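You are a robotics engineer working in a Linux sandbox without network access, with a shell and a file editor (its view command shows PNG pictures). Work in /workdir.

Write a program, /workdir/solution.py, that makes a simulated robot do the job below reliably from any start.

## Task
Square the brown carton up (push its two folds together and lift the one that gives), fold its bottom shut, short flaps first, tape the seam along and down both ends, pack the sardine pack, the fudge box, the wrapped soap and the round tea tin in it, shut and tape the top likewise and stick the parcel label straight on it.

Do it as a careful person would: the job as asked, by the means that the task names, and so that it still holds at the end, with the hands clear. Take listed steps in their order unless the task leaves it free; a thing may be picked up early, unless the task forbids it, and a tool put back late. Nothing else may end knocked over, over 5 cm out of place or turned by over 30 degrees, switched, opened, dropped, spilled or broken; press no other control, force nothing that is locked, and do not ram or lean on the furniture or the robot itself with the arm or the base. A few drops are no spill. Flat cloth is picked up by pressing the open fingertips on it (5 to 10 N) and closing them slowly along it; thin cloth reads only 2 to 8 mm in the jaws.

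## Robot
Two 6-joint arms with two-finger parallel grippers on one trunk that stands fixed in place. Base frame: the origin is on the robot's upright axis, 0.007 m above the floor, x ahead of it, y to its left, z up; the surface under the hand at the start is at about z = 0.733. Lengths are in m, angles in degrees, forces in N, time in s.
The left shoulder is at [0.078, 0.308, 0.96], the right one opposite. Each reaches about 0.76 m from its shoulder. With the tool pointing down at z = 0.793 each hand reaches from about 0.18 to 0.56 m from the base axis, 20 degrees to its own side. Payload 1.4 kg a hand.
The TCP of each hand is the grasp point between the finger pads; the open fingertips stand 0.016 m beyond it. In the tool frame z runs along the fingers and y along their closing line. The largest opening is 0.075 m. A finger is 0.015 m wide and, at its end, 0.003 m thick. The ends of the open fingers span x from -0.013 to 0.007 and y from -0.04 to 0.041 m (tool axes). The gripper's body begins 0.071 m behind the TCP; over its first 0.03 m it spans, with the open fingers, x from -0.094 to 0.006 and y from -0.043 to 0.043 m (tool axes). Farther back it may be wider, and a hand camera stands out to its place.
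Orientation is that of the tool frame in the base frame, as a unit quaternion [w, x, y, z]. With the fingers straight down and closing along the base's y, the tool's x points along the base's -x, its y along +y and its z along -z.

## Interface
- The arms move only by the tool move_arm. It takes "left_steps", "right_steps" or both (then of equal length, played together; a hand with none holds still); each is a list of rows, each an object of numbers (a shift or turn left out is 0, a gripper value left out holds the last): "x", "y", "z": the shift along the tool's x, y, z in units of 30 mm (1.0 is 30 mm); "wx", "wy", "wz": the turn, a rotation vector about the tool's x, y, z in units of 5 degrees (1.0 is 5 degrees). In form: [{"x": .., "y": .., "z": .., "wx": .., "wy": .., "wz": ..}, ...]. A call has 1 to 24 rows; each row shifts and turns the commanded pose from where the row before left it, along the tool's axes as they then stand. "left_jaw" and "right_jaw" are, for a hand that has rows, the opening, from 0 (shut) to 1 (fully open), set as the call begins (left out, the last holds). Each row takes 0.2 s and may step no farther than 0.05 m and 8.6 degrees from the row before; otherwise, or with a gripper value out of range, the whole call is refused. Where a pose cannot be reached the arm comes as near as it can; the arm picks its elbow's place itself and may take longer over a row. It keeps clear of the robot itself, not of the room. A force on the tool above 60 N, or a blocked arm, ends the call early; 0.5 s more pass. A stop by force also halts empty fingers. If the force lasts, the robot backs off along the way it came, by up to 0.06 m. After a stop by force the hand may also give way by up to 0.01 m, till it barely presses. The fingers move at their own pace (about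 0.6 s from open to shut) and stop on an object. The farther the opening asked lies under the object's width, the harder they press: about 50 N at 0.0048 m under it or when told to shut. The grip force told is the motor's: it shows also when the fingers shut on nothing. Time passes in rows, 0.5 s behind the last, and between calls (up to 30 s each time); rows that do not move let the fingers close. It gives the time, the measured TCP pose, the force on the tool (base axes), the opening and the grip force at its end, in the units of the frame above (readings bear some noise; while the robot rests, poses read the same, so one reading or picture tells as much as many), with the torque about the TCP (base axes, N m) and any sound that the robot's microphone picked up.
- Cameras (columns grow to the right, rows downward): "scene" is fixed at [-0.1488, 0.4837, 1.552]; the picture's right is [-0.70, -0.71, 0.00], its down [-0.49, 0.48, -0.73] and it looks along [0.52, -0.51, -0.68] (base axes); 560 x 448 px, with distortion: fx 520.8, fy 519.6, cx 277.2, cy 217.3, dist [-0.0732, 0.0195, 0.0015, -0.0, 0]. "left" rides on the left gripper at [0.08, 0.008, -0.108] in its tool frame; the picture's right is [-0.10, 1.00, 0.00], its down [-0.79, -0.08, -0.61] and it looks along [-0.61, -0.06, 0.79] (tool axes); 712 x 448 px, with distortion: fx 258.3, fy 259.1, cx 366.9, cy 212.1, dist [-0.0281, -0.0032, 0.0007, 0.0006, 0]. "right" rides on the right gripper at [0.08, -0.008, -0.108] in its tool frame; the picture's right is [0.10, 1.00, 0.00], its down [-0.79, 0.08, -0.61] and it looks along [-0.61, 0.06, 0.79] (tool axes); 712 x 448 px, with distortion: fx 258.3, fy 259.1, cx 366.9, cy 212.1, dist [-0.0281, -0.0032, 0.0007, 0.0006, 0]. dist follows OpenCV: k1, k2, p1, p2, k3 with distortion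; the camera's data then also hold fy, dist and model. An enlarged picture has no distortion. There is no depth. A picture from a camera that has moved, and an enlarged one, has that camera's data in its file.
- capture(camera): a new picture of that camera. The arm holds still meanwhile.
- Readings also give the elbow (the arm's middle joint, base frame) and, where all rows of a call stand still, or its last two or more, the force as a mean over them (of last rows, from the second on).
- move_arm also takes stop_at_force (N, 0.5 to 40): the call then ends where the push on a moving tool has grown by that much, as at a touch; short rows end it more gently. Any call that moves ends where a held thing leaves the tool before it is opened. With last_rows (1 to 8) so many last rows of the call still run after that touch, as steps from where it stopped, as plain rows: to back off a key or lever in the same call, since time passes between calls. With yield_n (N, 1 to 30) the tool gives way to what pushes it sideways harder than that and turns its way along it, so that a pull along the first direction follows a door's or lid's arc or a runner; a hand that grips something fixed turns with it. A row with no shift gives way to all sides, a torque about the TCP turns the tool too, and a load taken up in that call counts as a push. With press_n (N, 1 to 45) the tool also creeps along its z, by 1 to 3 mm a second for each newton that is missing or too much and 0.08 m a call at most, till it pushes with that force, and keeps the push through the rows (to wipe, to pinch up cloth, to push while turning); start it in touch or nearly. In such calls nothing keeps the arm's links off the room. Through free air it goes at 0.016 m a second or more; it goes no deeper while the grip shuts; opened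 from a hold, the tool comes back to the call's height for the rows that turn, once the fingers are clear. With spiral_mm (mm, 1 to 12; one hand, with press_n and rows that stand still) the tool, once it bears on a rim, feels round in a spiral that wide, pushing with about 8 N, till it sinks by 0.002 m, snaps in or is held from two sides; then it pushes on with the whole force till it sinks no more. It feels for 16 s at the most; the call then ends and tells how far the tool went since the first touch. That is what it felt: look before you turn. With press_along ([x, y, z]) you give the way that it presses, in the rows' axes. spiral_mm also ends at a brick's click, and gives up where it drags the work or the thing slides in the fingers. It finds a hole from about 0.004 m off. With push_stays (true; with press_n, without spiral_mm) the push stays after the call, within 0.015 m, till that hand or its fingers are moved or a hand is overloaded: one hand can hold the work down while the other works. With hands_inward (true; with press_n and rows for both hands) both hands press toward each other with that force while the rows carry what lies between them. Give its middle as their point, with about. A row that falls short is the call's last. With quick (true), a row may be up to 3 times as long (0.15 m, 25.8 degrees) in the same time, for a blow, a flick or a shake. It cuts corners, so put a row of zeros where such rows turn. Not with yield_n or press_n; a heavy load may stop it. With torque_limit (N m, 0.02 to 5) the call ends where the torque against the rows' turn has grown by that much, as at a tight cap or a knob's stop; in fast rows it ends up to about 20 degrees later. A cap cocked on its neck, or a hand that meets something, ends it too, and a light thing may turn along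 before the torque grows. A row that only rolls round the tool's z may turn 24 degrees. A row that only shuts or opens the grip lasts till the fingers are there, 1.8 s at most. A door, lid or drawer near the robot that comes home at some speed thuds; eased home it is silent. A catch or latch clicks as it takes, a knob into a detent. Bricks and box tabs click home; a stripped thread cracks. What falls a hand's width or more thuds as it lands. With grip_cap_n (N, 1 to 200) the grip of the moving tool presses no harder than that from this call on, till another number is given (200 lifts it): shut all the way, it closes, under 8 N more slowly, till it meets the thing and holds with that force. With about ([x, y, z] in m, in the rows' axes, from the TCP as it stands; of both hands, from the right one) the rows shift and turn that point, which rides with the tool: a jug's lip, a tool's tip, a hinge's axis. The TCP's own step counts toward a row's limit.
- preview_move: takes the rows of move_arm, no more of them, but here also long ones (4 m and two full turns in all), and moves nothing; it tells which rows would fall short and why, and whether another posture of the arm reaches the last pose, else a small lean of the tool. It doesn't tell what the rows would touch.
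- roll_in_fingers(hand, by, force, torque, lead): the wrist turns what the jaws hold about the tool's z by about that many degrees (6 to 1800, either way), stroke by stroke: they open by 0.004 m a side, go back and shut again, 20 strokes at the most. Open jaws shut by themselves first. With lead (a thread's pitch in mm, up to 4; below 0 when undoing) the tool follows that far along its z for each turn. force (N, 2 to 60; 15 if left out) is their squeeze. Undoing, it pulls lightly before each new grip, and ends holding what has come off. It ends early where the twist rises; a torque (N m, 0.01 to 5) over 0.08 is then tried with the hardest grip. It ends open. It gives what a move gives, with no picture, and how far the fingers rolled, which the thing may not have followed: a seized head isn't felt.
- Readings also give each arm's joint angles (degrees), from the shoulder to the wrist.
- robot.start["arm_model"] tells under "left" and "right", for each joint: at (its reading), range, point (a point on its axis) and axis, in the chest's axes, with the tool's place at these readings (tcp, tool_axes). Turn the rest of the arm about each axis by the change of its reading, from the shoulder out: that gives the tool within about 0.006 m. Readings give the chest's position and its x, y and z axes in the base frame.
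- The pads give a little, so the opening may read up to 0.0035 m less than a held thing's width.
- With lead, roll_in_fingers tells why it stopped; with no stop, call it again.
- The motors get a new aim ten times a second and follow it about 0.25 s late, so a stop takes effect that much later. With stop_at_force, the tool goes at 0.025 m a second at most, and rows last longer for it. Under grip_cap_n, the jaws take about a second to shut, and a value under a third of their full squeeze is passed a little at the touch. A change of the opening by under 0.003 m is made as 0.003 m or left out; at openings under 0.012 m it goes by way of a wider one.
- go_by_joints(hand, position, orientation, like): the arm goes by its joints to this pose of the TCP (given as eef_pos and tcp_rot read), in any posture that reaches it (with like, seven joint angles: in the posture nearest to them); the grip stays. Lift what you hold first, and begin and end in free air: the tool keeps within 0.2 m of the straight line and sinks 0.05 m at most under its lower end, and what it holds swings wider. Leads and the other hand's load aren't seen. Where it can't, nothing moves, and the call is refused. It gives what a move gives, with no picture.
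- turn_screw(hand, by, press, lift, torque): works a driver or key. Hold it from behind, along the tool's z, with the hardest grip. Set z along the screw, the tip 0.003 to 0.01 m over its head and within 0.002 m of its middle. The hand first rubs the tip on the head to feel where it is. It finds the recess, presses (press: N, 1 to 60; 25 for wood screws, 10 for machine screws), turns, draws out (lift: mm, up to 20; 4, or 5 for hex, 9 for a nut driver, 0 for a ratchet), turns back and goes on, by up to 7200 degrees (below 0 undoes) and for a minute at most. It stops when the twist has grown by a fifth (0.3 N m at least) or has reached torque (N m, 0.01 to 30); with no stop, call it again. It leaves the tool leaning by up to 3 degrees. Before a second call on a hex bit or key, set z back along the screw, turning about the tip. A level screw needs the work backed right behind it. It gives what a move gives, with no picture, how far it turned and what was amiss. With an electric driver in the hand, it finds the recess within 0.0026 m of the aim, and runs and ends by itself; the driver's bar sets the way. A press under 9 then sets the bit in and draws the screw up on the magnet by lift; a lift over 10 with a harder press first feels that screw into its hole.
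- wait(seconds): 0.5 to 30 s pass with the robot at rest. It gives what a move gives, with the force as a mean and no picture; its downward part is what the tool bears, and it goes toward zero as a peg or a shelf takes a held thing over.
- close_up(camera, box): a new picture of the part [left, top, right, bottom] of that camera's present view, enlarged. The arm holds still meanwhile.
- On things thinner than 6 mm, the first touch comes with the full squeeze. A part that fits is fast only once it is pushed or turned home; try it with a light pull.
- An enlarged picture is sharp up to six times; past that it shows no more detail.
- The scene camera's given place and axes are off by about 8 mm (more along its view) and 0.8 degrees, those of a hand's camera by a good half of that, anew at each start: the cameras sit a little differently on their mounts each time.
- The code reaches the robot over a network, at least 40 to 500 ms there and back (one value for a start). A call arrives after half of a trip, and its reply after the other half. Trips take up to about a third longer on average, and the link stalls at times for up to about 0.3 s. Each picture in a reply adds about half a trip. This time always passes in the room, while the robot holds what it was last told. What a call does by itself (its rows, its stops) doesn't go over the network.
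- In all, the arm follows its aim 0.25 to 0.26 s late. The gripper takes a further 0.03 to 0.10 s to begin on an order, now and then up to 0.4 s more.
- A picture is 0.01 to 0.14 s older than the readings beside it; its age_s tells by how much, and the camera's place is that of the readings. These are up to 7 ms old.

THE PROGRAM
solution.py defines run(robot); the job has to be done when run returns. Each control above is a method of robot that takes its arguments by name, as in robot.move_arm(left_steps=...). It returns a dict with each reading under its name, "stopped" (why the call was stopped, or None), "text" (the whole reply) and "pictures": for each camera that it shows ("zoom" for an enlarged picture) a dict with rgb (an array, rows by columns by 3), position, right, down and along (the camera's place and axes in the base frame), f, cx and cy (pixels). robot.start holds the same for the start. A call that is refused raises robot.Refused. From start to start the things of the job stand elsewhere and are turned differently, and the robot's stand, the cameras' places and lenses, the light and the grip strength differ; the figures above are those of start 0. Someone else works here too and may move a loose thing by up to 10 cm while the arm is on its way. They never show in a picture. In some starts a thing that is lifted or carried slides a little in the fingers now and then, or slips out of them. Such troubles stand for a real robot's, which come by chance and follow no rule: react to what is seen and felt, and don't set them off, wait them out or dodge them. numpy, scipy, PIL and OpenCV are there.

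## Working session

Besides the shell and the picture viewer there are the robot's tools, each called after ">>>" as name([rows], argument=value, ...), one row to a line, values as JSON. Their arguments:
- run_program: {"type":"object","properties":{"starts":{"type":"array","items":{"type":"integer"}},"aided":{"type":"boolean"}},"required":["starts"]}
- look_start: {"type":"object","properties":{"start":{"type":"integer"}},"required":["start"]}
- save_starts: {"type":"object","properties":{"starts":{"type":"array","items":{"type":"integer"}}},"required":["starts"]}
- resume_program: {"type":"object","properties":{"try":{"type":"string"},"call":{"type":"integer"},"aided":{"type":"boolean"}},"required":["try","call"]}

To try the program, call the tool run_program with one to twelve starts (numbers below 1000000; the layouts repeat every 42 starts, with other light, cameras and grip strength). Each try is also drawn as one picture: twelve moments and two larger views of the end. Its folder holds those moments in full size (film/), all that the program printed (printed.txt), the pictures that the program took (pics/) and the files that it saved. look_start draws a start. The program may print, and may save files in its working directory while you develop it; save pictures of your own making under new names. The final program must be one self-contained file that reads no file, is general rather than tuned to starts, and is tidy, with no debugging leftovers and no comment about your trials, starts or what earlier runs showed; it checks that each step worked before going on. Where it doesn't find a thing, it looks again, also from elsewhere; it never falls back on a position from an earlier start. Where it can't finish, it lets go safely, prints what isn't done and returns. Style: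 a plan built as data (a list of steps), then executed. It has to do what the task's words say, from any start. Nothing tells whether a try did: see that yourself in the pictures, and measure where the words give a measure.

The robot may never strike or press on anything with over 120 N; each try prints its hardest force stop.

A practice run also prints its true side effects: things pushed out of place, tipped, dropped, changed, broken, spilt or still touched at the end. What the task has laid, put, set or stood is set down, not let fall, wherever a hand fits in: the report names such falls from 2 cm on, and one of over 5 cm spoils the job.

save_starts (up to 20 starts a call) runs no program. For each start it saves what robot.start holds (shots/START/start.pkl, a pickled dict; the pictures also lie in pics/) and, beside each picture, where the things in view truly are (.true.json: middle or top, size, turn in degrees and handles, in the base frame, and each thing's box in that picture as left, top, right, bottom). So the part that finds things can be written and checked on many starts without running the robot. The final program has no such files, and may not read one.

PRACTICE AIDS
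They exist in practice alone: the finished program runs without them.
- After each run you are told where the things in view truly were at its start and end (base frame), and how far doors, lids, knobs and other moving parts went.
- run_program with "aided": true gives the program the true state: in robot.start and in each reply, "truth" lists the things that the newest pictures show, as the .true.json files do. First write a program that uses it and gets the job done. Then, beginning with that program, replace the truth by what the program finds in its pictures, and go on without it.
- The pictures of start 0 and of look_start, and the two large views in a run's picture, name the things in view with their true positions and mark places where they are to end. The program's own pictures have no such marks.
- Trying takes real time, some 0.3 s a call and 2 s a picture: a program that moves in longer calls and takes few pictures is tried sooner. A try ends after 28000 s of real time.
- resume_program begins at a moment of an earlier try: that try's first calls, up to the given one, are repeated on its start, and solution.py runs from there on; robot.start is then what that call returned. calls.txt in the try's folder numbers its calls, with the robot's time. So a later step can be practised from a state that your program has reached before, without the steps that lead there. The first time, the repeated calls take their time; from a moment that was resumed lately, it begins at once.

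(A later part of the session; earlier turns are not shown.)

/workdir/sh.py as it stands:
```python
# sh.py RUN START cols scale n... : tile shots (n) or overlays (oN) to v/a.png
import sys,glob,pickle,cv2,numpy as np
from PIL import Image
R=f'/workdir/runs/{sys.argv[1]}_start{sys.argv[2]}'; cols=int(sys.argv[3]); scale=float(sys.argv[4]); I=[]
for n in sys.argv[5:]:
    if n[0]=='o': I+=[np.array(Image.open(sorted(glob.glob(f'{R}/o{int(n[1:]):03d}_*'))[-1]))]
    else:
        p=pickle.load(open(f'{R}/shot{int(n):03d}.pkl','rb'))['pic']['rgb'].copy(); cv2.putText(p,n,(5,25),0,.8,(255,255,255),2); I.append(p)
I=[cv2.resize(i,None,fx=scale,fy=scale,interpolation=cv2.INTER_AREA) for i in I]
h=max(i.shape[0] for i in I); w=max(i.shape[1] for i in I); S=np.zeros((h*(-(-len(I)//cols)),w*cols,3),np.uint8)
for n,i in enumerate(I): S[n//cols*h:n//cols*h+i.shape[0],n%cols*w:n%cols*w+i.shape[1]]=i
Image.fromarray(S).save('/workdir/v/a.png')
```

```bash
cd /workdir; cat p/mover.py
```

```text
from handler import *

# ---------------------------------------------------------------- picking and placing the goods

SQUEEZE = {"sardine pack": 9.2, "fudge box": 8.4, "wrapped soap": 11, "tea tin": 13, "tape gun": 200}

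# Where the jaws take the gun's handle, in the gun's frame.
GUN_HOLD = pose([-0.186, 0.031, 0])

# A thing to be moved: the grips that will do and the level frames where it may end, each with their costs;
# the height to come down from; and the solids that hem the hand in there, which has to be put up with.
Errand = namedtuple("Errand", "name grips prefer goals costs rise fence", defaults=(None, None, 0.06, []))


def level_frames(name, thing):
    """Frames where a thing is held, with z up and y along a way in which the jaws may close on it; and its half sizes in them."""
    if name == "tape gun":
        return (thing.pose @ GUN_HOLD)[None], np.array([0.06, 0.011, 0.029])
    solid = shape(name, thing)[0]
    up = int(np.abs(solid.pose[2, :3]).argmax())
    across, along = sorted(set(range(3)) - {up}, key=lambda k: solid.half[k])
    yaws = np.arange(0, 360, 20) if solid.sides > 4 and up == 2 else heading(solid.pose[:3, along]) + np.array([0, 180])
    return pose(solid.pose[:3, 3], rot(Z, yaws)), solid.half[[along, across, up]]


def grips_on(half):
    """Tool poses in the level frame of a thing with these half sizes, and what each costs."""
    tilt, off = grid(range(-48, 49, 6), (0, -0.25, 0.25) if half[0] > 0.03 else [0]).T
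    turns = rot(Y, 180 + tilt)
    height = np.maximum(half[2] - 0.022, 0.005 - half[2] + 0.008 * np.abs(turns[:, 2]).sum(1))
    return tip_at(np.outer(off * half[0], X) + np.outer(height, Z) + 0.008 * turns[:, :, 2], turns), (tilt / 45) ** 2 + np.abs(off)


class Mover(Handler):
    """Moves the goods from place to place."""

    def close_look(self, side, name):
        """Find a thing afresh in a hand's camera and the scene's. Gives whether it lies about where it was."""
        thing = self.things[name]
        views = self.look((side, "scene"), corners(shape(name, thing)).mean(0) + 0.15 * grid((-1, 1), (-1, 1), [0]))
        seen = self.find_near(name, views)
        peek("seen", self, name, views, seen)  #D
        if seen.score < SEEN:
            self.things[name] = self.hunt(name)
            return False
        slip = offset(views[0].eye, seen.fit.eyes[0])
        near = apply(views[0].eye @ inv(nudge(0.6 * slip)) @ inv(views[0].eye), seen.thing.pose[:3, 3])
        self.things[name] = seen.thing._replace(pose=pose(np.r_[near[:2], seen.thing.pose[2, 3]], seen.thing.pose[:3, :3]))
        return astray(name, thing, seen.thing) < 0.012

    def pick_plan(self, side, errand):
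        """The best way for a hand to take a thing so that it can also put it at one of the goals, if there are any.

        The hand may lean to the side, but not for a frail thing, which would be wedged and crushed."""
        name, grips, prefer = errand[:3]
        frames, half = level_frames(name, self.things[name])
        if errand.goals is not None:
            pairs = (errand.goals @ grips[:, None]).reshape(-1, 4, 4)
            placing = self.rate(side, self.put_stages(errand, pairs, 2 * half[1]), np.add.outer(prefer, errand.costs).ravel(), 0, 3)
            prefer = np.minimum(placing.reshape(len(grips), -1).min(1), 99) - bool(errand.fence) * min(placing.min(), DOABLE)
        lean, twist = grid((0, -9, 9) if SQUEEZE[name] > 10 else [0], (0, -8, 8) if name == "tape gun" else [0]).T
        leans = pose(np.outer(0.0006 * np.abs(lean), Z), rot(Z, twist) @ rot(X, lean))
        poses = ((frames @ leans[:, None]).reshape(-1, 4, 4) @ grips[:, None]).reshape(-1, 4, 4)
        prefer = np.add.outer(prefer, np.repeat(np.abs(lean) / 6 + np.abs(twist) / 10, len(frames))).ravel()
        opening = min(OPEN, 2 * half[1] + 0.024)
        choice = self.choose(side, [Stage(pose(0.045 * Z) @ poses @ pose(-0.025 * Z), opening, self.solids()), Stage(poses, opening, self.solids(name))], prefer)
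        return choice.cost, choice, grips[choice.index // (len(leans) * len(frames))], frames[choice.index % len(frames)], opening

    def put_stages(self, errand, poses, width):
        return [Stage(pose(up * Z) @ poses, width + 0.008, errand.fence or self.solids(errand.name)) for up in (errand.rise, errand.rise / 2, 0)]

    def push_free(self, name):
        """Push a good that the jaws cannot get round to where there is more room. Gives whether that could be done."""
        solids, ways = shape(name, self.things[name]), rot(Z, np.arange(0, 360, 20)) @ X

        def plan(n):
            line = [*solids[0].pose[:2, 3], self.table + 0.013] - np.outer(np.arange(0, 0.09, 0.002), ways[n])
            behind = tip_at(line[(distance(line, solids[0]) > 0.014).argmax()], ANY_TURN)
            stages = [Stage(pose(0.02 * Z) @ behind @ pose(-0.03 * Z), 0, self.solids()), Stage(behind, 0, self.solids()),
                      Stage(pose(0.064 * ways[n]) @ behind, 0, self.solids(name))]
            choice = cheapest(self.choose(side, stages, 1 + ANY_TURN[:, 2, 2]) for side in SIDES)
            return choice.cost, choice

        choice = cheapest_of(self.crowding(pose(0.05 * ways), solids, self.solids(name), 0.055, 0.03), plan, 8)[1]
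        log("   push", name, why(choice), mm(choice.poses[2][:3, 3] - choice.poses[1][:3, 3]))  #D
        if choice.cost > 1.5 * FAIR:
            return False
        self.make_way(choice)
        self.come_to([choice])
        self.creep({choice.side: choice.poses[1]}, 0.004, 2, 4, speed=0.04)
        self.move({choice.side: choice.poses[2]}, GENTLY)
        self.move({choice.side: self.drawn_back(choice.side, choice.poses[2], 0.07)}, 0.06)
        self.close_look(choice.side, name)
        return True

    def seize(self, side, name, goal, width, squeeze):
        """Lower the open jaws round a thing, and close them on it."""
        self.creep({side: pose(0.034 * (Z - goal[2, 1] * goal[:3, 1])) @ goal}, 0.002, 2, speed=0.08)
        self.creep({side: goal}, 0.003, 3, 4, speed=0.035)
        if np.linalg.norm(self.lag(side) / [0.016, 0.016, 0.008 if name in GOODS else 0.012]) > 1:
            log("   lag", mm(self.lag(side)), self.effort(side).round(), mm(self.point(side) - self.table * Z))  #D
            raise Failed(f"the fingers met something on their way to the {name}")
        if abs(self.grip(side, 0, squeeze) - width) > 0.011:
            raise Failed(f"the jaws missed the {name}")
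        log("   gripped", name, mm(self.opening(side)), mm(width), self.reply[side + "_gripper_force"])  #D

    def take(self, errand, sides=SIDES):
        """Pick a thing up with the hand that is best for the errand. Gives that hand."""
        name = errand.name
        for left in range(5)[::-1]:
            cost, choice, grip, frame, opening = cheapest(self.pick_plan(side, errand) for side in sides)
            log("   pick", name, why(choice))  #D
            if cost > 1.5 * FAIR and sides == SIDES and left > 2 and self.push_free(name):
                continue
            side = choice.side
            self.make_way(choice)
            self.come_to([choice], [opening])
            if self.close_look(side, name):
                break
        else:
            raise Failed(f"the {name} does not stay where it was seen")
        frames, half = level_frames(name, self.things[name])
        found = frames[gap(frames, frame)[1].argmin()]
        goal = found @ inv(frame) @ choice.poses[1]
        self.seize(side, name, goal, 2 * half[1], SQUEEZE[name])
        self.hold(side, name, self.things[name]._replace(pose=inv(found @ grip) @ self.things[name].pose), grip)
        self.move({side: self.drawn_back(side, goal, 0.07)}, 0.06)
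        log("   lifted", mm(self.opening(side)), self.reply[side + "_gripper_force"])  #D
        self.check_held(side)
        return side

    def put_plan(self, side, errand):
        return self.choose(side, self.put_stages(errand, errand.goals @ self.load[side].grip, self.opening(side)), errand.costs)

    def put(self, side, errand):
        """Set what the hand holds down at the best of the errand's goals."""
        choice, width = self.put_plan(side, errand), self.opening(side)
        log("   put", errand.name, why(choice), mm(errand.goals[choice.index][:3, 3]))  #D
        self.make_way(choice)
        self.come_to([choice], [None])
        for up in (*np.linspace(errand.rise, 0.016, int(errand.rise / 0.035) + 1)[1:], 0):
            if up:
                self.creep({side: pose(up * Z) @ choice.poses[2]}, 0.003, 2, 4, {side: Z}, speed=0.06)
            else:
                self.move({side: choice.poses[2]}, GENTLY, push={side: -2.5 * Z})
            log("     down", mm(up), mm(self.lag(side)), self.effort(side).round())  #D
            if self.lag(side)[2] < (-0.008 if up else -0.015) - 0.0015 * self.load[side].weight or self.opening(side) < 0.012:
                self.move({side: choice.poses[0]}, 0.08)
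                raise Failed(f"the {errand.name} did not get down to its place")
        self.release(side, width + 0.011)
        self.move({side: pose(0.004 * Z) @ self.hand(side) @ pose(-0.024 * Z)}, 0.04, rest=2)
        self.creep({side: choice.poses[1::-1]}, 0.012, 3, 6, speed=0.08, grip_cap_n=200)

    def free_spots(self, name, thing, keep_off=(), handy=1.0, but=None):
        """Level frames for a thing on the table, the best first, and what each costs for lack of room and for being unhandy for the right arm."""
        half = level_frames(name, thing)[1]
        x, y, yaw = grid(np.arange(0.2, 0.6, 0.025), np.arange(-0.6, 0.45, 0.025), range(0, 180, 45)).T
        spots = pose(np.c_[x, y, np.full(len(x), self.table + half[2])], rot(Z, yaw))
        reach = {side: np.linalg.norm((np.r_[spots, [thing.pose]][:, :3, 3] - SHOULDER[side])[:, :2], axis=1) for side in SIDES}
        own, other = ((np.maximum(0, np.abs(reach[side] - 0.34) - 0.1) / 0.03) ** 2 for side in (SIDES if thing.pose[1, 3] > -0.1 else SIDES[::-1]))
        cost = self.crowding(spots, [Solid(pose(), half)], self.solids(name, but) + list(keep_off), 0.055, 0.002) + 2 * np.hypot(x - thing.pose[0, 3], y - thing.pose[1, 3])
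        cost += (handy * np.clip((reach["right"] - 0.42) / 0.04, 0, 1.5) ** 2 + np.minimum(own, other + other[-1] + 5))[:-1] + (np.maximum(0, 0.28 - x) / 0.03) ** 2
        best = np.argsort(cost)[:200]
        spots = np.array([spots[best], spots[best] @ turn(Z, 180)])
        taking = self.rate("right", [Stage(spots @ pose((0.025 - half[2]) * Z, rot(Y, 162)), OPEN, self.solids(name, but, *["carton"] * lying(self.carton)))], stay=0)
        cost = cost[best] + handy * np.minimum(taking.reshape(2, -1).min(0) / FAIR, 1)
        best = np.argsort(cost)[:30]
        return np.concatenate(spots[:, best]), np.tile(cost[best], 2)

    def setting_down(self, name, thing, keep_off=(), handy=1.0):
        """The errand of setting a good on a free spot."""
        spots, costs = self.free_spots(name, thing, keep_off, handy)
        return Errand(name, *grips_on(level_frames(name, thing)[1]), spots, costs - costs[0])

    def shift_aside(self, name, keep_off=(), handy=1.0):
        errand = self.setting_down(name, self.things[name], keep_off, handy)
        if keep_off and gap(errand.goals[0], self.things[name].pose)[0] < 0.012:
            return
        side = self.take(errand)
        self.put(side, errand)
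        self.close_look(side, name)
        self.step_back()

    def make_room(self, zone, *keep_off):
        """Move the goods that reach into a solid out of it."""
        for name in GOODS:
            balls = balls_round(shape(name, self.things[name]), pose())
            if (distance(balls[:, :3], zone) < balls[:, 3]).any():
                self.shift_aside(name, [solid._replace(half=np.subtract(solid.half, 0.02)) for solid in (zone, *keep_off)])
```

View /workdir/runs/134_start218/film.png

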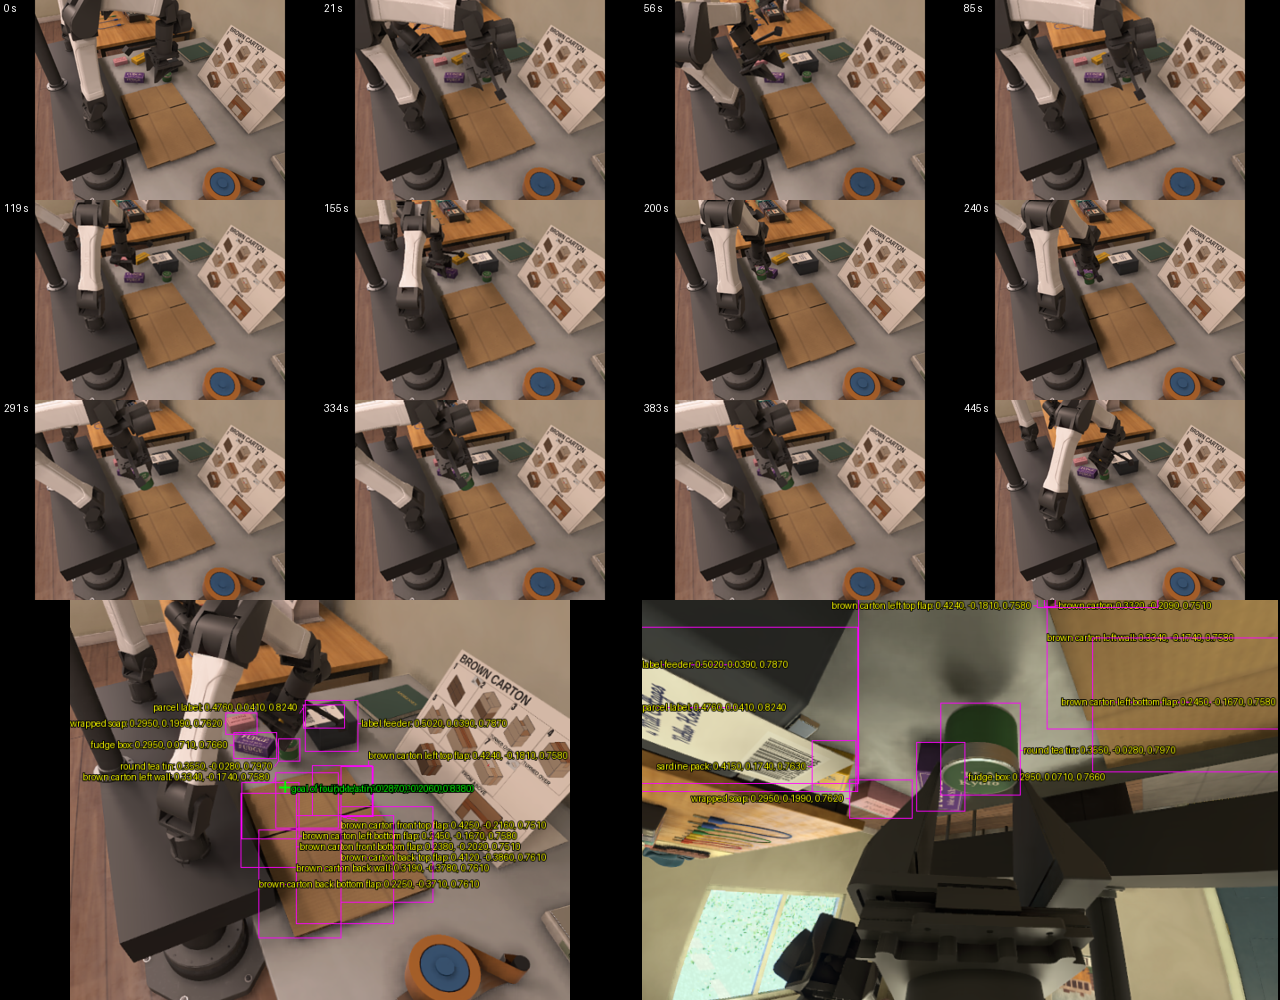

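```bash
cd /workdir; ls runs/134_start218/shot0[89]*; python3 sh.py 134 218 3 0.9 o81 o82 o89 o90 o91 o116 2>&1 | tail -3; grep -n "def fit" -A48 p/sight.py | cut -c1-200
```

```text
runs/134_start218/shot081.pkl
runs/134_start218/shot082.pkl
runs/134_start218/shot089.pkl
runs/134_start218/shot090.pkl
runs/134_start218/shot091.pkl
runs/134_start218/shot098.pkl
runs/134_start218/shot099.pkl
    if n[0]=='o': I+=[np.array(Image.open(sorted(glob.glob(f'{R}/o{int(n[1:]):03d}_*'))[-1]))]
                                          ~~~~~~~~~~~~~~~~~~~~~~~~~~~~~~~~~~~~~~~~~~~~~^^^^
IndexError: list index out of range
160:def fit(views, build, guess, spread, blockers=(), spacing=0.012, spans=(30, 12, 6, 4)):
161-    """Set the values of a model, build(values) -> solids, so that its edges lie on those in the views.
162-
163-    Gives the values, their spread, the share of the edge points that were found, their number,
164-    the cameras' poses as corrected, for each camera how firmly its picture fixes that pose,
165-    and for each solid by how much its edges that were found outweigh those that were not."""
166-    guess, spread, size = np.array(guess, float), np.array(spread, float), len(guess)
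167-    z, chance = np.zeros(size + 6 * len(views)), np.random.default_rng(0)
168-    own = [slice(size + 6 * k, size + 6 * k + 6) for k in range(len(views))]
169-    for span in spans:
170-        values = guess + spread * z[:size]
171-        solids = build(values)
172-        shapes = np.array([[s.pose[:3] * [*s.half, 1] for s in model]
173-                           for model in [solids] + [build(values + 0.01 * step) for step in np.diag(spread)]])
174-        back = np.linalg.inv(shapes[0, :, :, :3])
175-        rows = []
176-        for view, part in zip(views, own):
177-            eye = view.eye @ nudge(view.doubt @ z[part])
178-            points, owner, way, inner = outline(view, eye, solids, list(blockers), spacing)
179-            if len(points):
180-                pixels, J = view.project(points, eye), np.zeros((len(points), len(z)))
181-                local = np.c_[np.einsum("nij,nj->ni", back[owner], points - shapes[0, owner, :, 3]), np.ones(len(points))]
182-                J[:, :size] = 100 * ((view.project(np.einsum("pnij,nj->pni", shapes[1:, owner], local), eye) - pixels) * way).sum(2).T
183-                J[:, part] = np.transpose([100 * ((view.project(points, eye @ nudge(0.01 * v)) - pixels) * way).sum(1) for v in view.doubt.T])
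184-                colours = np.array([s.colour or "" for s in solids])[owner]
185-                grain, faint = np.hypot(0.7, 0.001 * view.focal[0] / apply(inv(eye), points)[:, 2]), inner | (colours == "bare")
186-                rows.append((J, *edges_near(view, pixels, way, inner, colours, int(span * max(1, np.median(grain)))), grain, faint, owner))
187-        if not rows:
188-            return Fit(guess, spread, 0.0, 0, [view.eye for view in views], [np.zeros((6, 6))] * len(views), np.zeros(len(solids)))
189-        J, place, weight, grain, faint, owner = (np.concatenate(column) for column in zip(*rows))
190-        J, place = J / grain[:, None], place / grain[:, None]
191-        tries = 1 if span < 10 else 16
192-        steps = chance.normal(size=(tries, len(z))) * np.minimum(1, 0.3 * span / (np.abs(J).max(0) + 1e-9))
193-        steps[:2] = 0
194-        widest = span * np.resize([0.4, 0.15], tries)[:, None]
195-        for level in np.linspace(1, 0, 4 + span // 3):
196-            width = 1.2 * np.maximum(widest / 1.2, 1) ** level
197-            miss = place - (steps @ J.T)[..., None]
198-            belief = weight * np.exp(-0.5 * (miss / width[..., None]) ** 2)
199-            total = belief.sum(2) + 1e-9
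200-            trust = 0.25 * total / (total + 0.15) / width ** 2
201-            H = (J.T * trust[:, None]) @ J + np.eye(len(z))
202-            pull = (trust * (belief * miss).sum(2) / total) @ J - z - steps
203-            steps = steps + np.linalg.solve(H, pull[..., None])[..., 0]
204-        hit = (weight * np.exp(-0.5 * ((place - (steps @ J.T)[..., None]) / 2) ** 2)).max(2)
205-        best = np.argmax(hit.sum(1) - ((z + steps) ** 2).sum(1))
206-        z = z + steps[best]
207-    grasp = [np.linalg.inv(v.doubt).T @ (H[best, p, p] - np.eye(6)) @ np.linalg.inv(v.doubt) for v, p in zip(views, own)]
208-    return Fit(guess + spread * z[:size], spread * np.sqrt(np.diag(np.linalg.inv(H[best]))[:size]),
```

View /workdir/v/a.png

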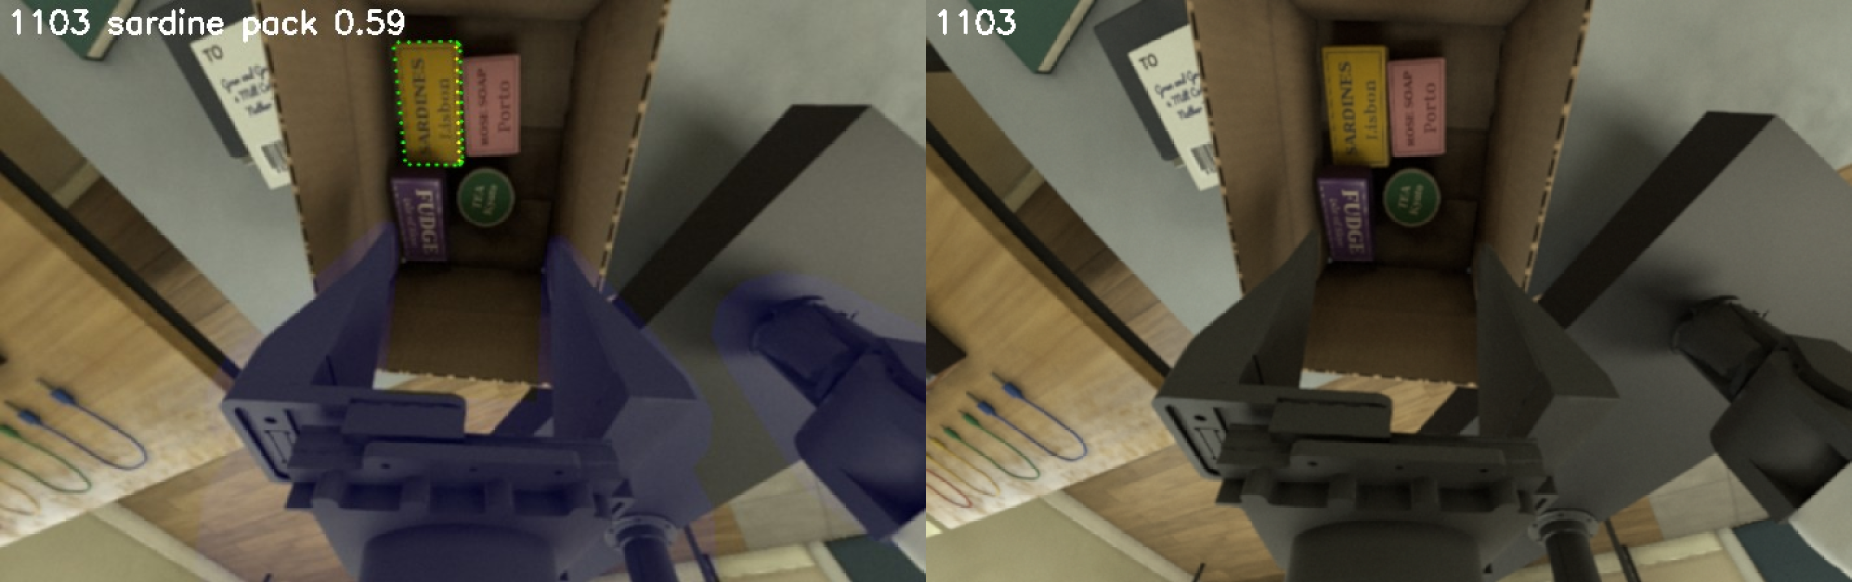

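```bash
cd /workdir; ls runs/134_start218/o0[5-9]* runs/134_start218/o11*; python3 sh.py 134 218 1 0.8 o82 o91 o117; sed -n 84,92p runs/134_start218/calls.txt | cut -c1-250; grep -h " held tea\| held sard\| held fudge\| held wrap" runs/13[34]_start*/log.txt | awk '{print $3,$5,$6,$7,$8,$9,$14,$15,$16}' | sort | grep tea
```

```text
runs/134_start218/o054_031_fudgebox.jpg
runs/134_start218/o062_032_fudgebox.jpg
runs/134_start218/o075_033_fudgebox.jpg
runs/134_start218/o082_034_teatin.jpg
runs/134_start218/o091_035_teatin.jpg
runs/134_start218/o111_036_carton.jpg
runs/134_start218/o117_037_teatin.jpg
84 179.7 s move_arm
85 181.5 s move_arm
86 182.5 s move_arm
87 186.6 s move_arm
88 188.6 s move_arm
89 189.0 s capture
90 189.5 s capture
91 189.9 s close_up
92 192.7 s move_arm
tea 0.32 25 [-3 0 -4] [-6 12 38])
tea 0.356 19 [-3 -0 -2] [-6 14 37])
tea 0.372 21 [-4 0 -3] [-6 15 37])
tea 0.376 21 [-4 0 -2] [-6 13 36])
tea 0.379 18 [-3 0 -2] [-6 13 37])
tea 0.387 18 [-3 0 -2] [-7 13 37])
tea 0.402 29 [-8 -0 -8] [7 5 40])
tea 0.601 24 [-2 0 -2] [2 -4 2])
tea 0.608 34 [1 1 -2] [-1 -2 5])
tea 0.631 36 [-1 0 2] [2 -2 3])
tea 0.648 28 [-0 -0 -3] [-0 -5 3])
tea 0.659 33 [1 1 0] [-0 -3 3])
tea 0.675 42 [-1 1 -1] [3 -5 4])
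tea 0.676 31 [0 0 0] [1 3 10])
tea 0.683 48 [1 1 -3] [3 1 4])
tea 0.688 31 [2 -0 2] [-1 3 4])
tea 0.706 37 [-0 1 -2] [0 0 2])
tea 0.707 40 [2 -0 1] [2 -1 -2])
tea 0.718 35 [-3 0 3] [-0 0 4])
tea 0.737 35 [3 -0 -4] [3 -4 4])
tea 0.741 34 [0 0 -3] [2 4 9])
tea 0.747 44 [3 1 -2] [3 -1 3])
tea 0.752 45 [2 0 -1] [2 2 3])
tea 0.755 28 [-1 0 -2] [0 -1 5])
tea 0.764 31 [-4 0 -1] [4 2 8])
tea 0.769 40 [1 1 1] [4 2 5])
tea 0.773 36 [3 -0 -3] [1 -4 5])
tea 0.78 29 [1 1 1] [0 -2 3])
tea 0.784 28 [2 0 -8] [-0 4 5])
tea 0.798 31 [1 0 2] [-1 -1 2])
tea 0.811 33 [-0 -1 0] [2 -3 2])
tea 0.815 37 [1 -1 -1] [2 -3 5])
tea 0.815 39 [-1 1 0] [3 2 5])
tea 0.817 37 [1 -0 1] [2 -1 3])
tea 0.823 41 [2 -0 -1] [2 -2 3])
tea 0.825 35 [3 -0 -2] [3 2 -2])
tea 0.826 33 [-1 1 -1] [3 -2 2])
tea 0.827 28 [0 -0 -1] [-0 -1 -1])
tea 0.84 29 [2 0 -4] [2 -3 9])
tea 0.851 31 [2 0 -4] [0 3 7])
tea 0.853 29 [1 -0 -3] [1 2 6])
tea 0.856 29 [-1 -0 -0] [3 1 1])
tea 0.861 32 [-2 0 1] [3 2 3])
tea 0.865 24 [4 0 -2] [-0 2 7])
tea 0.865 33 [6 1 -1] [4 3 3])
tea 0.867 29 [-2 -0 -2] [2 -1 4])
tea 0.869 24 [-1 0 -3] [-1 1 4])
tea 0.872 37 [2 0 2] [2 -0 4])
tea 0.873 38 [1 0 -0] [3 -1 3])
tea 0.875 35 [-0 -0 1] [0 1 2])
tea 0.878 39 [1 -0 -2] [2 -1 5])
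tea 0.88 21 [2 -0 -3] [1 0 1])
tea 0.88 38 [-2 0 -4] [3 0 2])
tea 0.882 29 [-1 -0 -5] [3 1 4])
tea 0.883 44 [7 -0 -4] [1 5 5])
tea 0.884 21 [2 -0 -3] [1 -1 7])
tea 0.885 22 [3 0 -1] [1 3 6])
tea 0.893 26 [-1 0 -2] [1 -7 -1])
tea 0.895 20 [1 -0 -6] [-1 3 9])
tea 0.898 35 [4 1 -7] [7 2 5])
tea 0.903 38 [5 0 -1] [-2 -2 6])
tea 0.911 23 [0 -1 -1] [-0 -3 6])
tea 0.911 31 [-1 -0 -4] [-2 -0 5])
tea 0.912 35 [-0 -0 -0] [2 3 1])
tea 0.922 22 [2 -0 -5] [4 -2 4])
tea 0.923 22 [1 -0 -4] [4 1 9])
```

View /workdir/v/a.png

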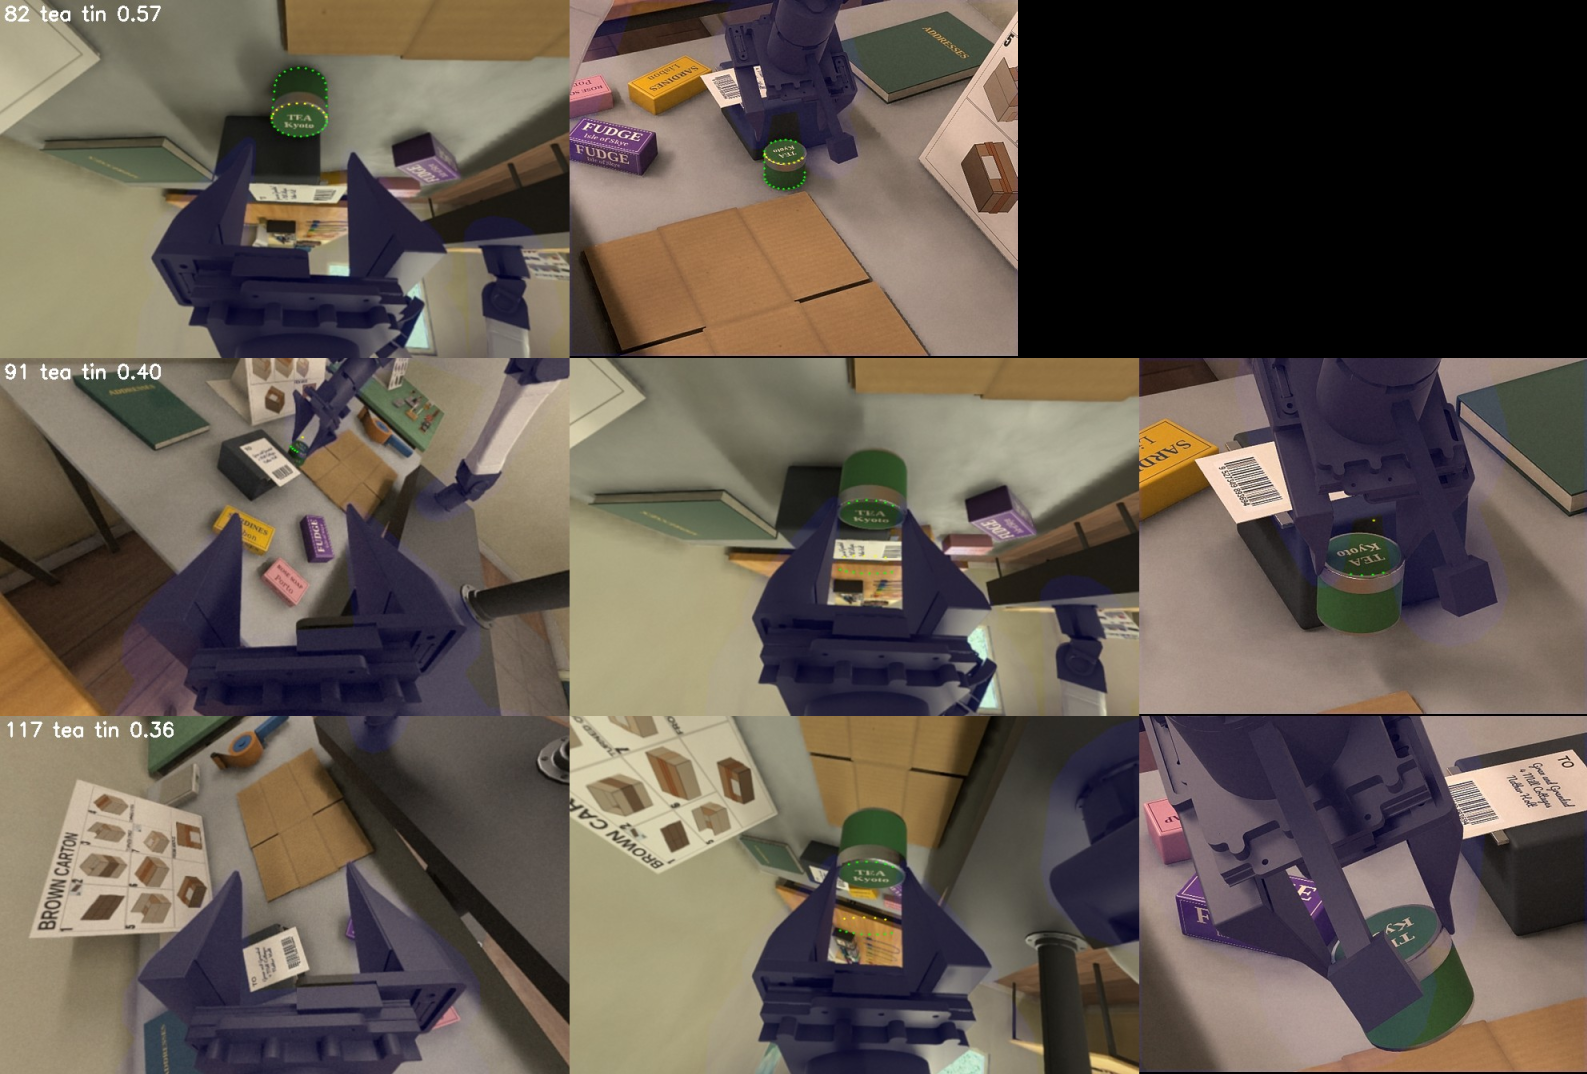

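```bash
cd /workdir; cat p/gunner.py; grep -n "STEP\|FAILED" runs/134_start235/log.txt | cut -c1-150 | head -40
```

```text
from turner import *

# ---------------------------------------------------------------- handling the tape gun

# A way to move the gun: tool poses on it, its width there, the squeeze, the height to carry it at,
# the stance in which to let it go and the one that it ends in.
Haul = namedtuple("Haul", "grips width squeeze rise let_go ends", defaults=[GUN_STANCES[0]] * 2)


def gun_grips(for_taping):
    """Tool poses on the gun's handle, and what each costs. For taping, the hand's camera has to be over the roll."""
    tilt, ahead = (grid(range(14, 30, 3), [1]) if for_taping else grid(range(-5, 36, 5), (1, -1))).T
    return pose(-0.004 * Z, rot(Y, -tilt) @ axes(-Z, ahead[:, None] * X)), ((tilt - 20) / (9 if for_taping else 40)) ** 2


def gun_hauls(gun):
    """The ways to handle a gun whose handle the upright hand cannot use, the best first.

    If it stands, it is taken by its roll and tipped over. On its wrong side, it is stood up. Else it is dragged: by its handle,
    with a hand that leans to reach farther and grips so lightly that the gun stays flat, or by its roller."""
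    if abs(gun.pose[2, 2]) < 0.5:
        tilt, way = grid(range(-60, 61, 15), (1, -1)).T
        roll, pitch = max(GUN_STANCES, key=lambda stance: gun_stance(0, *stance)[2, :3] @ gun.pose[2, :3])
        grips = pose(ROLL * [1, 1, 0], axes(-gun.pose[2, :3] * [1, 1, 0], y=way[:, None] * Z) @ rot(Y, tilt)) @ pose(-0.028 * Z)
        return [Haul(grips, 0.056, 200, 0.02, (roll / 2, pitch), (0, pitch))]
    yaw, tilt = grid((-20, 0, 20, 160, 180, 200), range(-44, 45, 22)).T
    by_roller = pose(R=rot(Z, yaw) @ axes(-Z * np.sign(gun.pose[2, 2]), y=Y) @ rot(Y, tilt)) @ pose(-0.006 * Z), 2 * ROLLER, 200, 0.003
    handle = gun_grips(False)[0]
    if gun.pose[2, 2] < 0:
        return [Haul(GUN_HOLD @ turn(X, 180) @ handle, 0.022, 200, 0.06, *[GUN_STANCES[2]] * 2), Haul(*by_roller, *[GUN_STANCES[1]] * 2)]
    leaning = np.concatenate([GUN_HOLD @ pose(0.002 * Z, rot(X, lean)) @ handle[:14] for lean in (-26, -18, 18, 26)])
    return [Haul(leaning, 0.028, 16, 0), Haul(*by_roller)]


class Gunner(Turner):
    """Moves the tape gun with the right hand, also from wherever it has fallen."""

    @property
    def gun(self):
        return self.things["tape gun"]

    def find_gun(self):
        self.things["tape gun"] = self.hunt("tape gun")

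    def gun_amiss(self):
        """How far the gun lies from its place, and by how much it is turned."""
        return gap(*(gun.pose @ pose(GUN_MIDDLE) for gun in (self.gun, self.home["tape gun"])))

    def gun_places(self, steps):
        """Level frames for the gun, shifted and turned about its roll from where it belongs, and what each costs for lack of room."""
        gun = self.home["tape gun"]
        roll = apply(gun.pose, ROLL)
        places = pose(roll + steps * [1, 1, 0], rot(Z, steps[:, 2])) @ pose(-roll)
        return places @ gun.pose @ GUN_HOLD, self.crowding(places, shape("tape gun", gun), self.solids("tape gun"), 0.03, 0.03)

    def gun_cost(self, errand):
        """What it costs to take the gun by its handle for an errand. That is of no use unless it lies on its proper side."""
        return self.pick_plan("right", errand)[0] if self.gun.pose[2, 2] > 0.5 else np.inf

    def haul_plan(self, haul, target):
        """The best way to bring the gun nearer to the target with this haul, the jaws' opening for it, and the gun's pose after it."""
        gun, others = self.gun, self.solids("tape gun")
        (here, there), pace = (np.r_[apply(P, ROLL)[:2], heading(P[:3, 0])] for P in (gun.pose, target)), np.array([0.05, 0.05, 20])
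        steps = there + pace * (np.round((here - there) / pace) + grid(range(-5, 3), range(-3, 4), range(-5, 6)))
        goals, rests, flat = (pose(steps * [1, 1, 0], rot(Z, steps[:, 2])) @ gun_stance(self.table, *stance) for stance in (haul.let_go, haul.ends, (0, 0)))
        costs = sum(gap(flat @ part, target @ part)[0] for part in (pose(), GUN_HOLD, pose(HANDLE))) / 0.15
        for poses in (blend(gun.pose, goals, 0.33), blend(gun.pose, goals, 0.67), rests):
            costs += 0.2 * self.crowding(poses @ inv(gun.pose), shape("tape gun", gun), others, 0.03, 0.06)
        n, k, lean = grid(np.argsort(costs)[:150], range(len(haul.grips)), (0, -14, 14)).astype(int).T
        first, opening = gun.pose @ haul.grips[k] @ turn(X, lean), min(OPEN, haul.width + 0.03)
        last = goals[n] @ haul.grips[k] @ turn(X, lean * (haul.squeeze < 50))
        carried = [first, *(pose(haul.rise * Z) @ blend(first, last, part) for part in (0, 0.5, 1)), last, last @ pose(-0.07 * Z)]
        stages = [Stage(pose(0.05 * Z) @ first @ pose(-0.025 * Z), opening, self.solids())] + [Stage(poses, opening, others) for poses in carried]
        awkward = np.abs(lean) / 14 + 1 + first[:, 2, 2] + 20 * np.maximum(0, np.abs(first[:, 2, 1]) - 0.55)
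        choice = self.choose("right", stages, np.sqrt(3 * (costs[n] - costs.min())) + awkward)
        return choice, opening, rests[n[choice.index]]

    def haul_gun(self, target):
        """Bring the gun one step nearer to lying at the target."""
        gun = self.gun
        plans = [(*self.haul_plan(haul, target), haul) for haul in gun_hauls(gun)]
        choice, opening, rest, haul = min(plans, key=lambda plan: max(plan[0].cost, 1.5 * FAIR))
        log("   haul", haul.width, haul.let_go, why(choice), mm(apply(rest, ROLL)), heading(rest[:3, 0]), mm(apply(target, ROLL)), choice.poses[1][2, 1])  #D
        self.make_way(choice)
        self.come_to([choice], [opening])
        if self.close_look("right", "tape gun"):
            self.seize("right", "tape gun", self.gun.pose @ inv(gun.pose) @ choice.poses[1], haul.width, haul.squeeze)
            self.load["right"] = Load(weight=GUN_WEIGHT * (haul.rise > 0.01), middle=apply(inv(choice.poses[1]) @ gun.pose, GUN_MIDDLE))
            self.move({"right": choice.poses[2:5]}, 0.07 if haul.rise else 0.04)
            self.creep({"right": choice.poses[5]}, 0.004, 1 if haul.rise else 3, 6, speed=GENTLY)
            log("   hauled", mm(self.opening("right")), mm(self.lag("right")), self.effort("right").round())  #D
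            self.release("right", opening)
            self.things["tape gun"] = Thing(rest)
            self.move({"right": choice.poses[6]}, GENTLY, grip_cap_n=200)
            self.lookout("right", apply(rest, GUN_MIDDLE), 0.4, -1)
            self.close_look("right", "tape gun")
            if astray("tape gun", self.gun, Thing(rest)) > 0.8 * astray("tape gun", gun, Thing(rest)):
                self.mishaps.append({"left": self.hand("left"), "right": choice.poses[1]})

    def move_gun(self, errand):
        """Lay the gun at one of the errand's goals. Haul it while it lies so that its handle is of no use."""
        target = errand.goals[errand.costs.argmin()] @ inv(GUN_HOLD)
        for _ in range(5):
            if self.gun_cost(errand) < 2 * FAIR:
                break
            self.haul_gun(target)
            far, turned = gap(self.gun.pose @ pose(GUN_MIDDLE), target @ pose(GUN_MIDDLE))
            if far < 0.034 and turned < 17:
                return
        self.put(self.take(errand, ["right"]), errand)
        self.close_look("right", "tape gun")

    def clear_fold(self, attempt):
        """Lay the gun aside, if it alone keeps the right hand from the flat carton's fold."""
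        if lying(self.carton) and angle(self.carton, "corner") < 14:
            hemmed, free = (self.fold_push("right", self.carton, (FLAT, 25, 60, 88), but=[*GOODS, *more]) for more in ([], ["tape gun"]))
            log("   clear fold", hemmed.cost, free.cost)  #D
            if free.cost < FAIR and hemmed.cost > free.cost + FAIR:
                steps = grid(np.arange(-0.14, 0.05, 0.02), np.arange(-0.16, 0, 0.02), range(-10, 31, 10))
                goals, costs = self.gun_places(steps)
                guns = goals @ inv(GUN_HOLD)
                costs += np.linalg.norm(steps / [0.15, 0.15, 90], axis=1) + self.crowding(
                    guns, shape("tape gun", Thing(pose())), [Solid(ground(self.carton.pose, self.table) @ SLAB_MIDDLE, SLAB + [0.04, 0, 0.1])], 0.06, 9)
                best = np.argsort(costs)[:40]
                self.move_gun(Errand("tape gun", *gun_grips(False), goals[best], costs[best] - costs.min()))
                self.step_back()

    def take_gun(self, errand):
        """Take the gun for an errand. If the wrist cannot do so where it lies, lay it more handily first."""
        for most in (FAIR, DOABLE, DOABLE):
            if self.gun_cost(errand) < most:
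                break
            steps = grid(np.arange(-0.12, 0.05, 0.02), np.arange(0, 0.13, 0.02), range(-10, 51, 10))
            goals, costs = self.gun_places(steps)
            costs += self.rate("right", [Stage(goals @ errand.grips[errand.prefer.argmin()], OPEN, self.solids("tape gun"))], stay=0)
            costs += np.linalg.norm(steps / [0.15, 0.15, 90], axis=1)
            best = np.argsort(costs)[:20]
            self.move_gun(Errand("tape gun", *gun_grips(False), goals[best], costs[best] - costs.min()))
        self.take(errand, ["right"])

    def return_gun(self, attempt):
        """Lay the gun back where it belongs; by way of another grip, if the wrist cannot do so with this one."""
        steps = grid(np.arange(-0.12, 0.05, 0.01), np.arange(-0.02, 0.13, 0.01), range(-15, 51, 5))
        goals, costs = self.gun_places(steps)
        amiss = np.linalg.norm(steps / [0.028, 0.028, 17], axis=1)
        near = Errand("tape gun", *gun_grips(False), goals, costs - costs.min() + np.minimum(amiss, 1) ** 2 + 2 * (amiss > 1) + 0.1 * amiss)
        if self.load["right"].name:
            self.check_held("right")
            self.put("right", near)
            self.close_look("right", "tape gun")
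        for again in (True, True, False):
            far, turned = self.gun_amiss()
            log("   gun is off by", mm(far), turned)  #D
            if far < 0.035 and turned < 21:
                return
            if again:
                self.move_gun(near._replace(goals=goals[amiss < 1], costs=amiss[amiss < 1] ** 2))
        raise Failed("the tape gun is not back in its place")
13:48 STEP 1 calibrate | sim 85 wall 175 cpu 28
16:51 STEP 2 clear_fold | sim 85 wall 184 cpu 29
78:195 STEP 3 lay_handy | sim 326 wall 496 cpu 95
111:294 STEP 4 open_up | sim 495 wall 679 cpu 114
124:340 STEP 5 square | sim 592 wall 832 cpu 134
136:390 STEP 6 crease_short | sim 673 wall 932 cpu 149
140:396 STEP 7 set_for_folding | sim 673 wall 949 cpu 154
157:433 STEP 8 fold_short | sim 726 wall 1007 cpu 162
177:518 STEP 9 fold_long | sim 848 wall 1184 cpu 182
186:550 STEP 10 set_for_taping | sim 885 wall 1223 cpu 190
293:736 STEP 11 tape | sim 1104 wall 1505 cpu 202
313:807 FAILED return_gun the jaws missed the tape gun (return_gun:157 move_gun:106 haul_gun:87 seize:104)
317:826 STEP 12 return_gun | sim 1223 wall 1623 cpu 212
329:866 STEP 13 turn_over | sim 1270 wall 1701 cpu 226
348:917 STEP 14 pack | sim 1343 wall 1781 cpu 237
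368:963 STEP 15 pack | sim 1395 wall 1852 cpu 245
389:1009 STEP 16 pack | sim 1448 wall 1915 cpu 253
411:1054 STEP 17 pack | sim 1499 wall 1976 cpu 261
414:1060 STEP 18 set_for_folding | sim 1499 wall 1985 cpu 266
426:1110 STEP 19 crease_short | sim 1577 wall 2076 cpu 279
443:1148 STEP 20 fold_short | sim 1631 wall 2131 cpu 287
466:1240 STEP 21 fold_long | sim 1746 wall 2309 cpu 306
474:1273 STEP 22 set_for_taping | sim 1789 wall 2354 cpu 313
581:1481 STEP 23 tape | sim 2018 wall 2661 cpu 325
596:1531 FAILED return_gun the fingers met something on their way to the tape gun (return_gun:157 move_gun:106 haul_gun:87 seize:102)
604:1567 FAILED return_gun the jaws missed the tape gun (return_gun:157 move_gun:106 haul_gun:87 seize:104)
610:1598 FAILED return_gun the jaws missed the tape gun (return_gun:157 move_gun:106 haul_gun:87 seize:104)
618:1634 FAILED return_gun the jaws missed the tape gun (return_gun:157 move_gun:106 haul_gun:87 seize:104)
631:1681 STEP 24 return_gun | sim 2278 wall 2881 cpu 343
637:1701 STEP 25 take_label | sim 2297 wall 2903 cpu 344
644:1739 STEP 26 lay_label | sim 2336 wall 2972 cpu 346
649:1815 STEP 27 press_label | sim 2426 wall 3049 cpu 348
```

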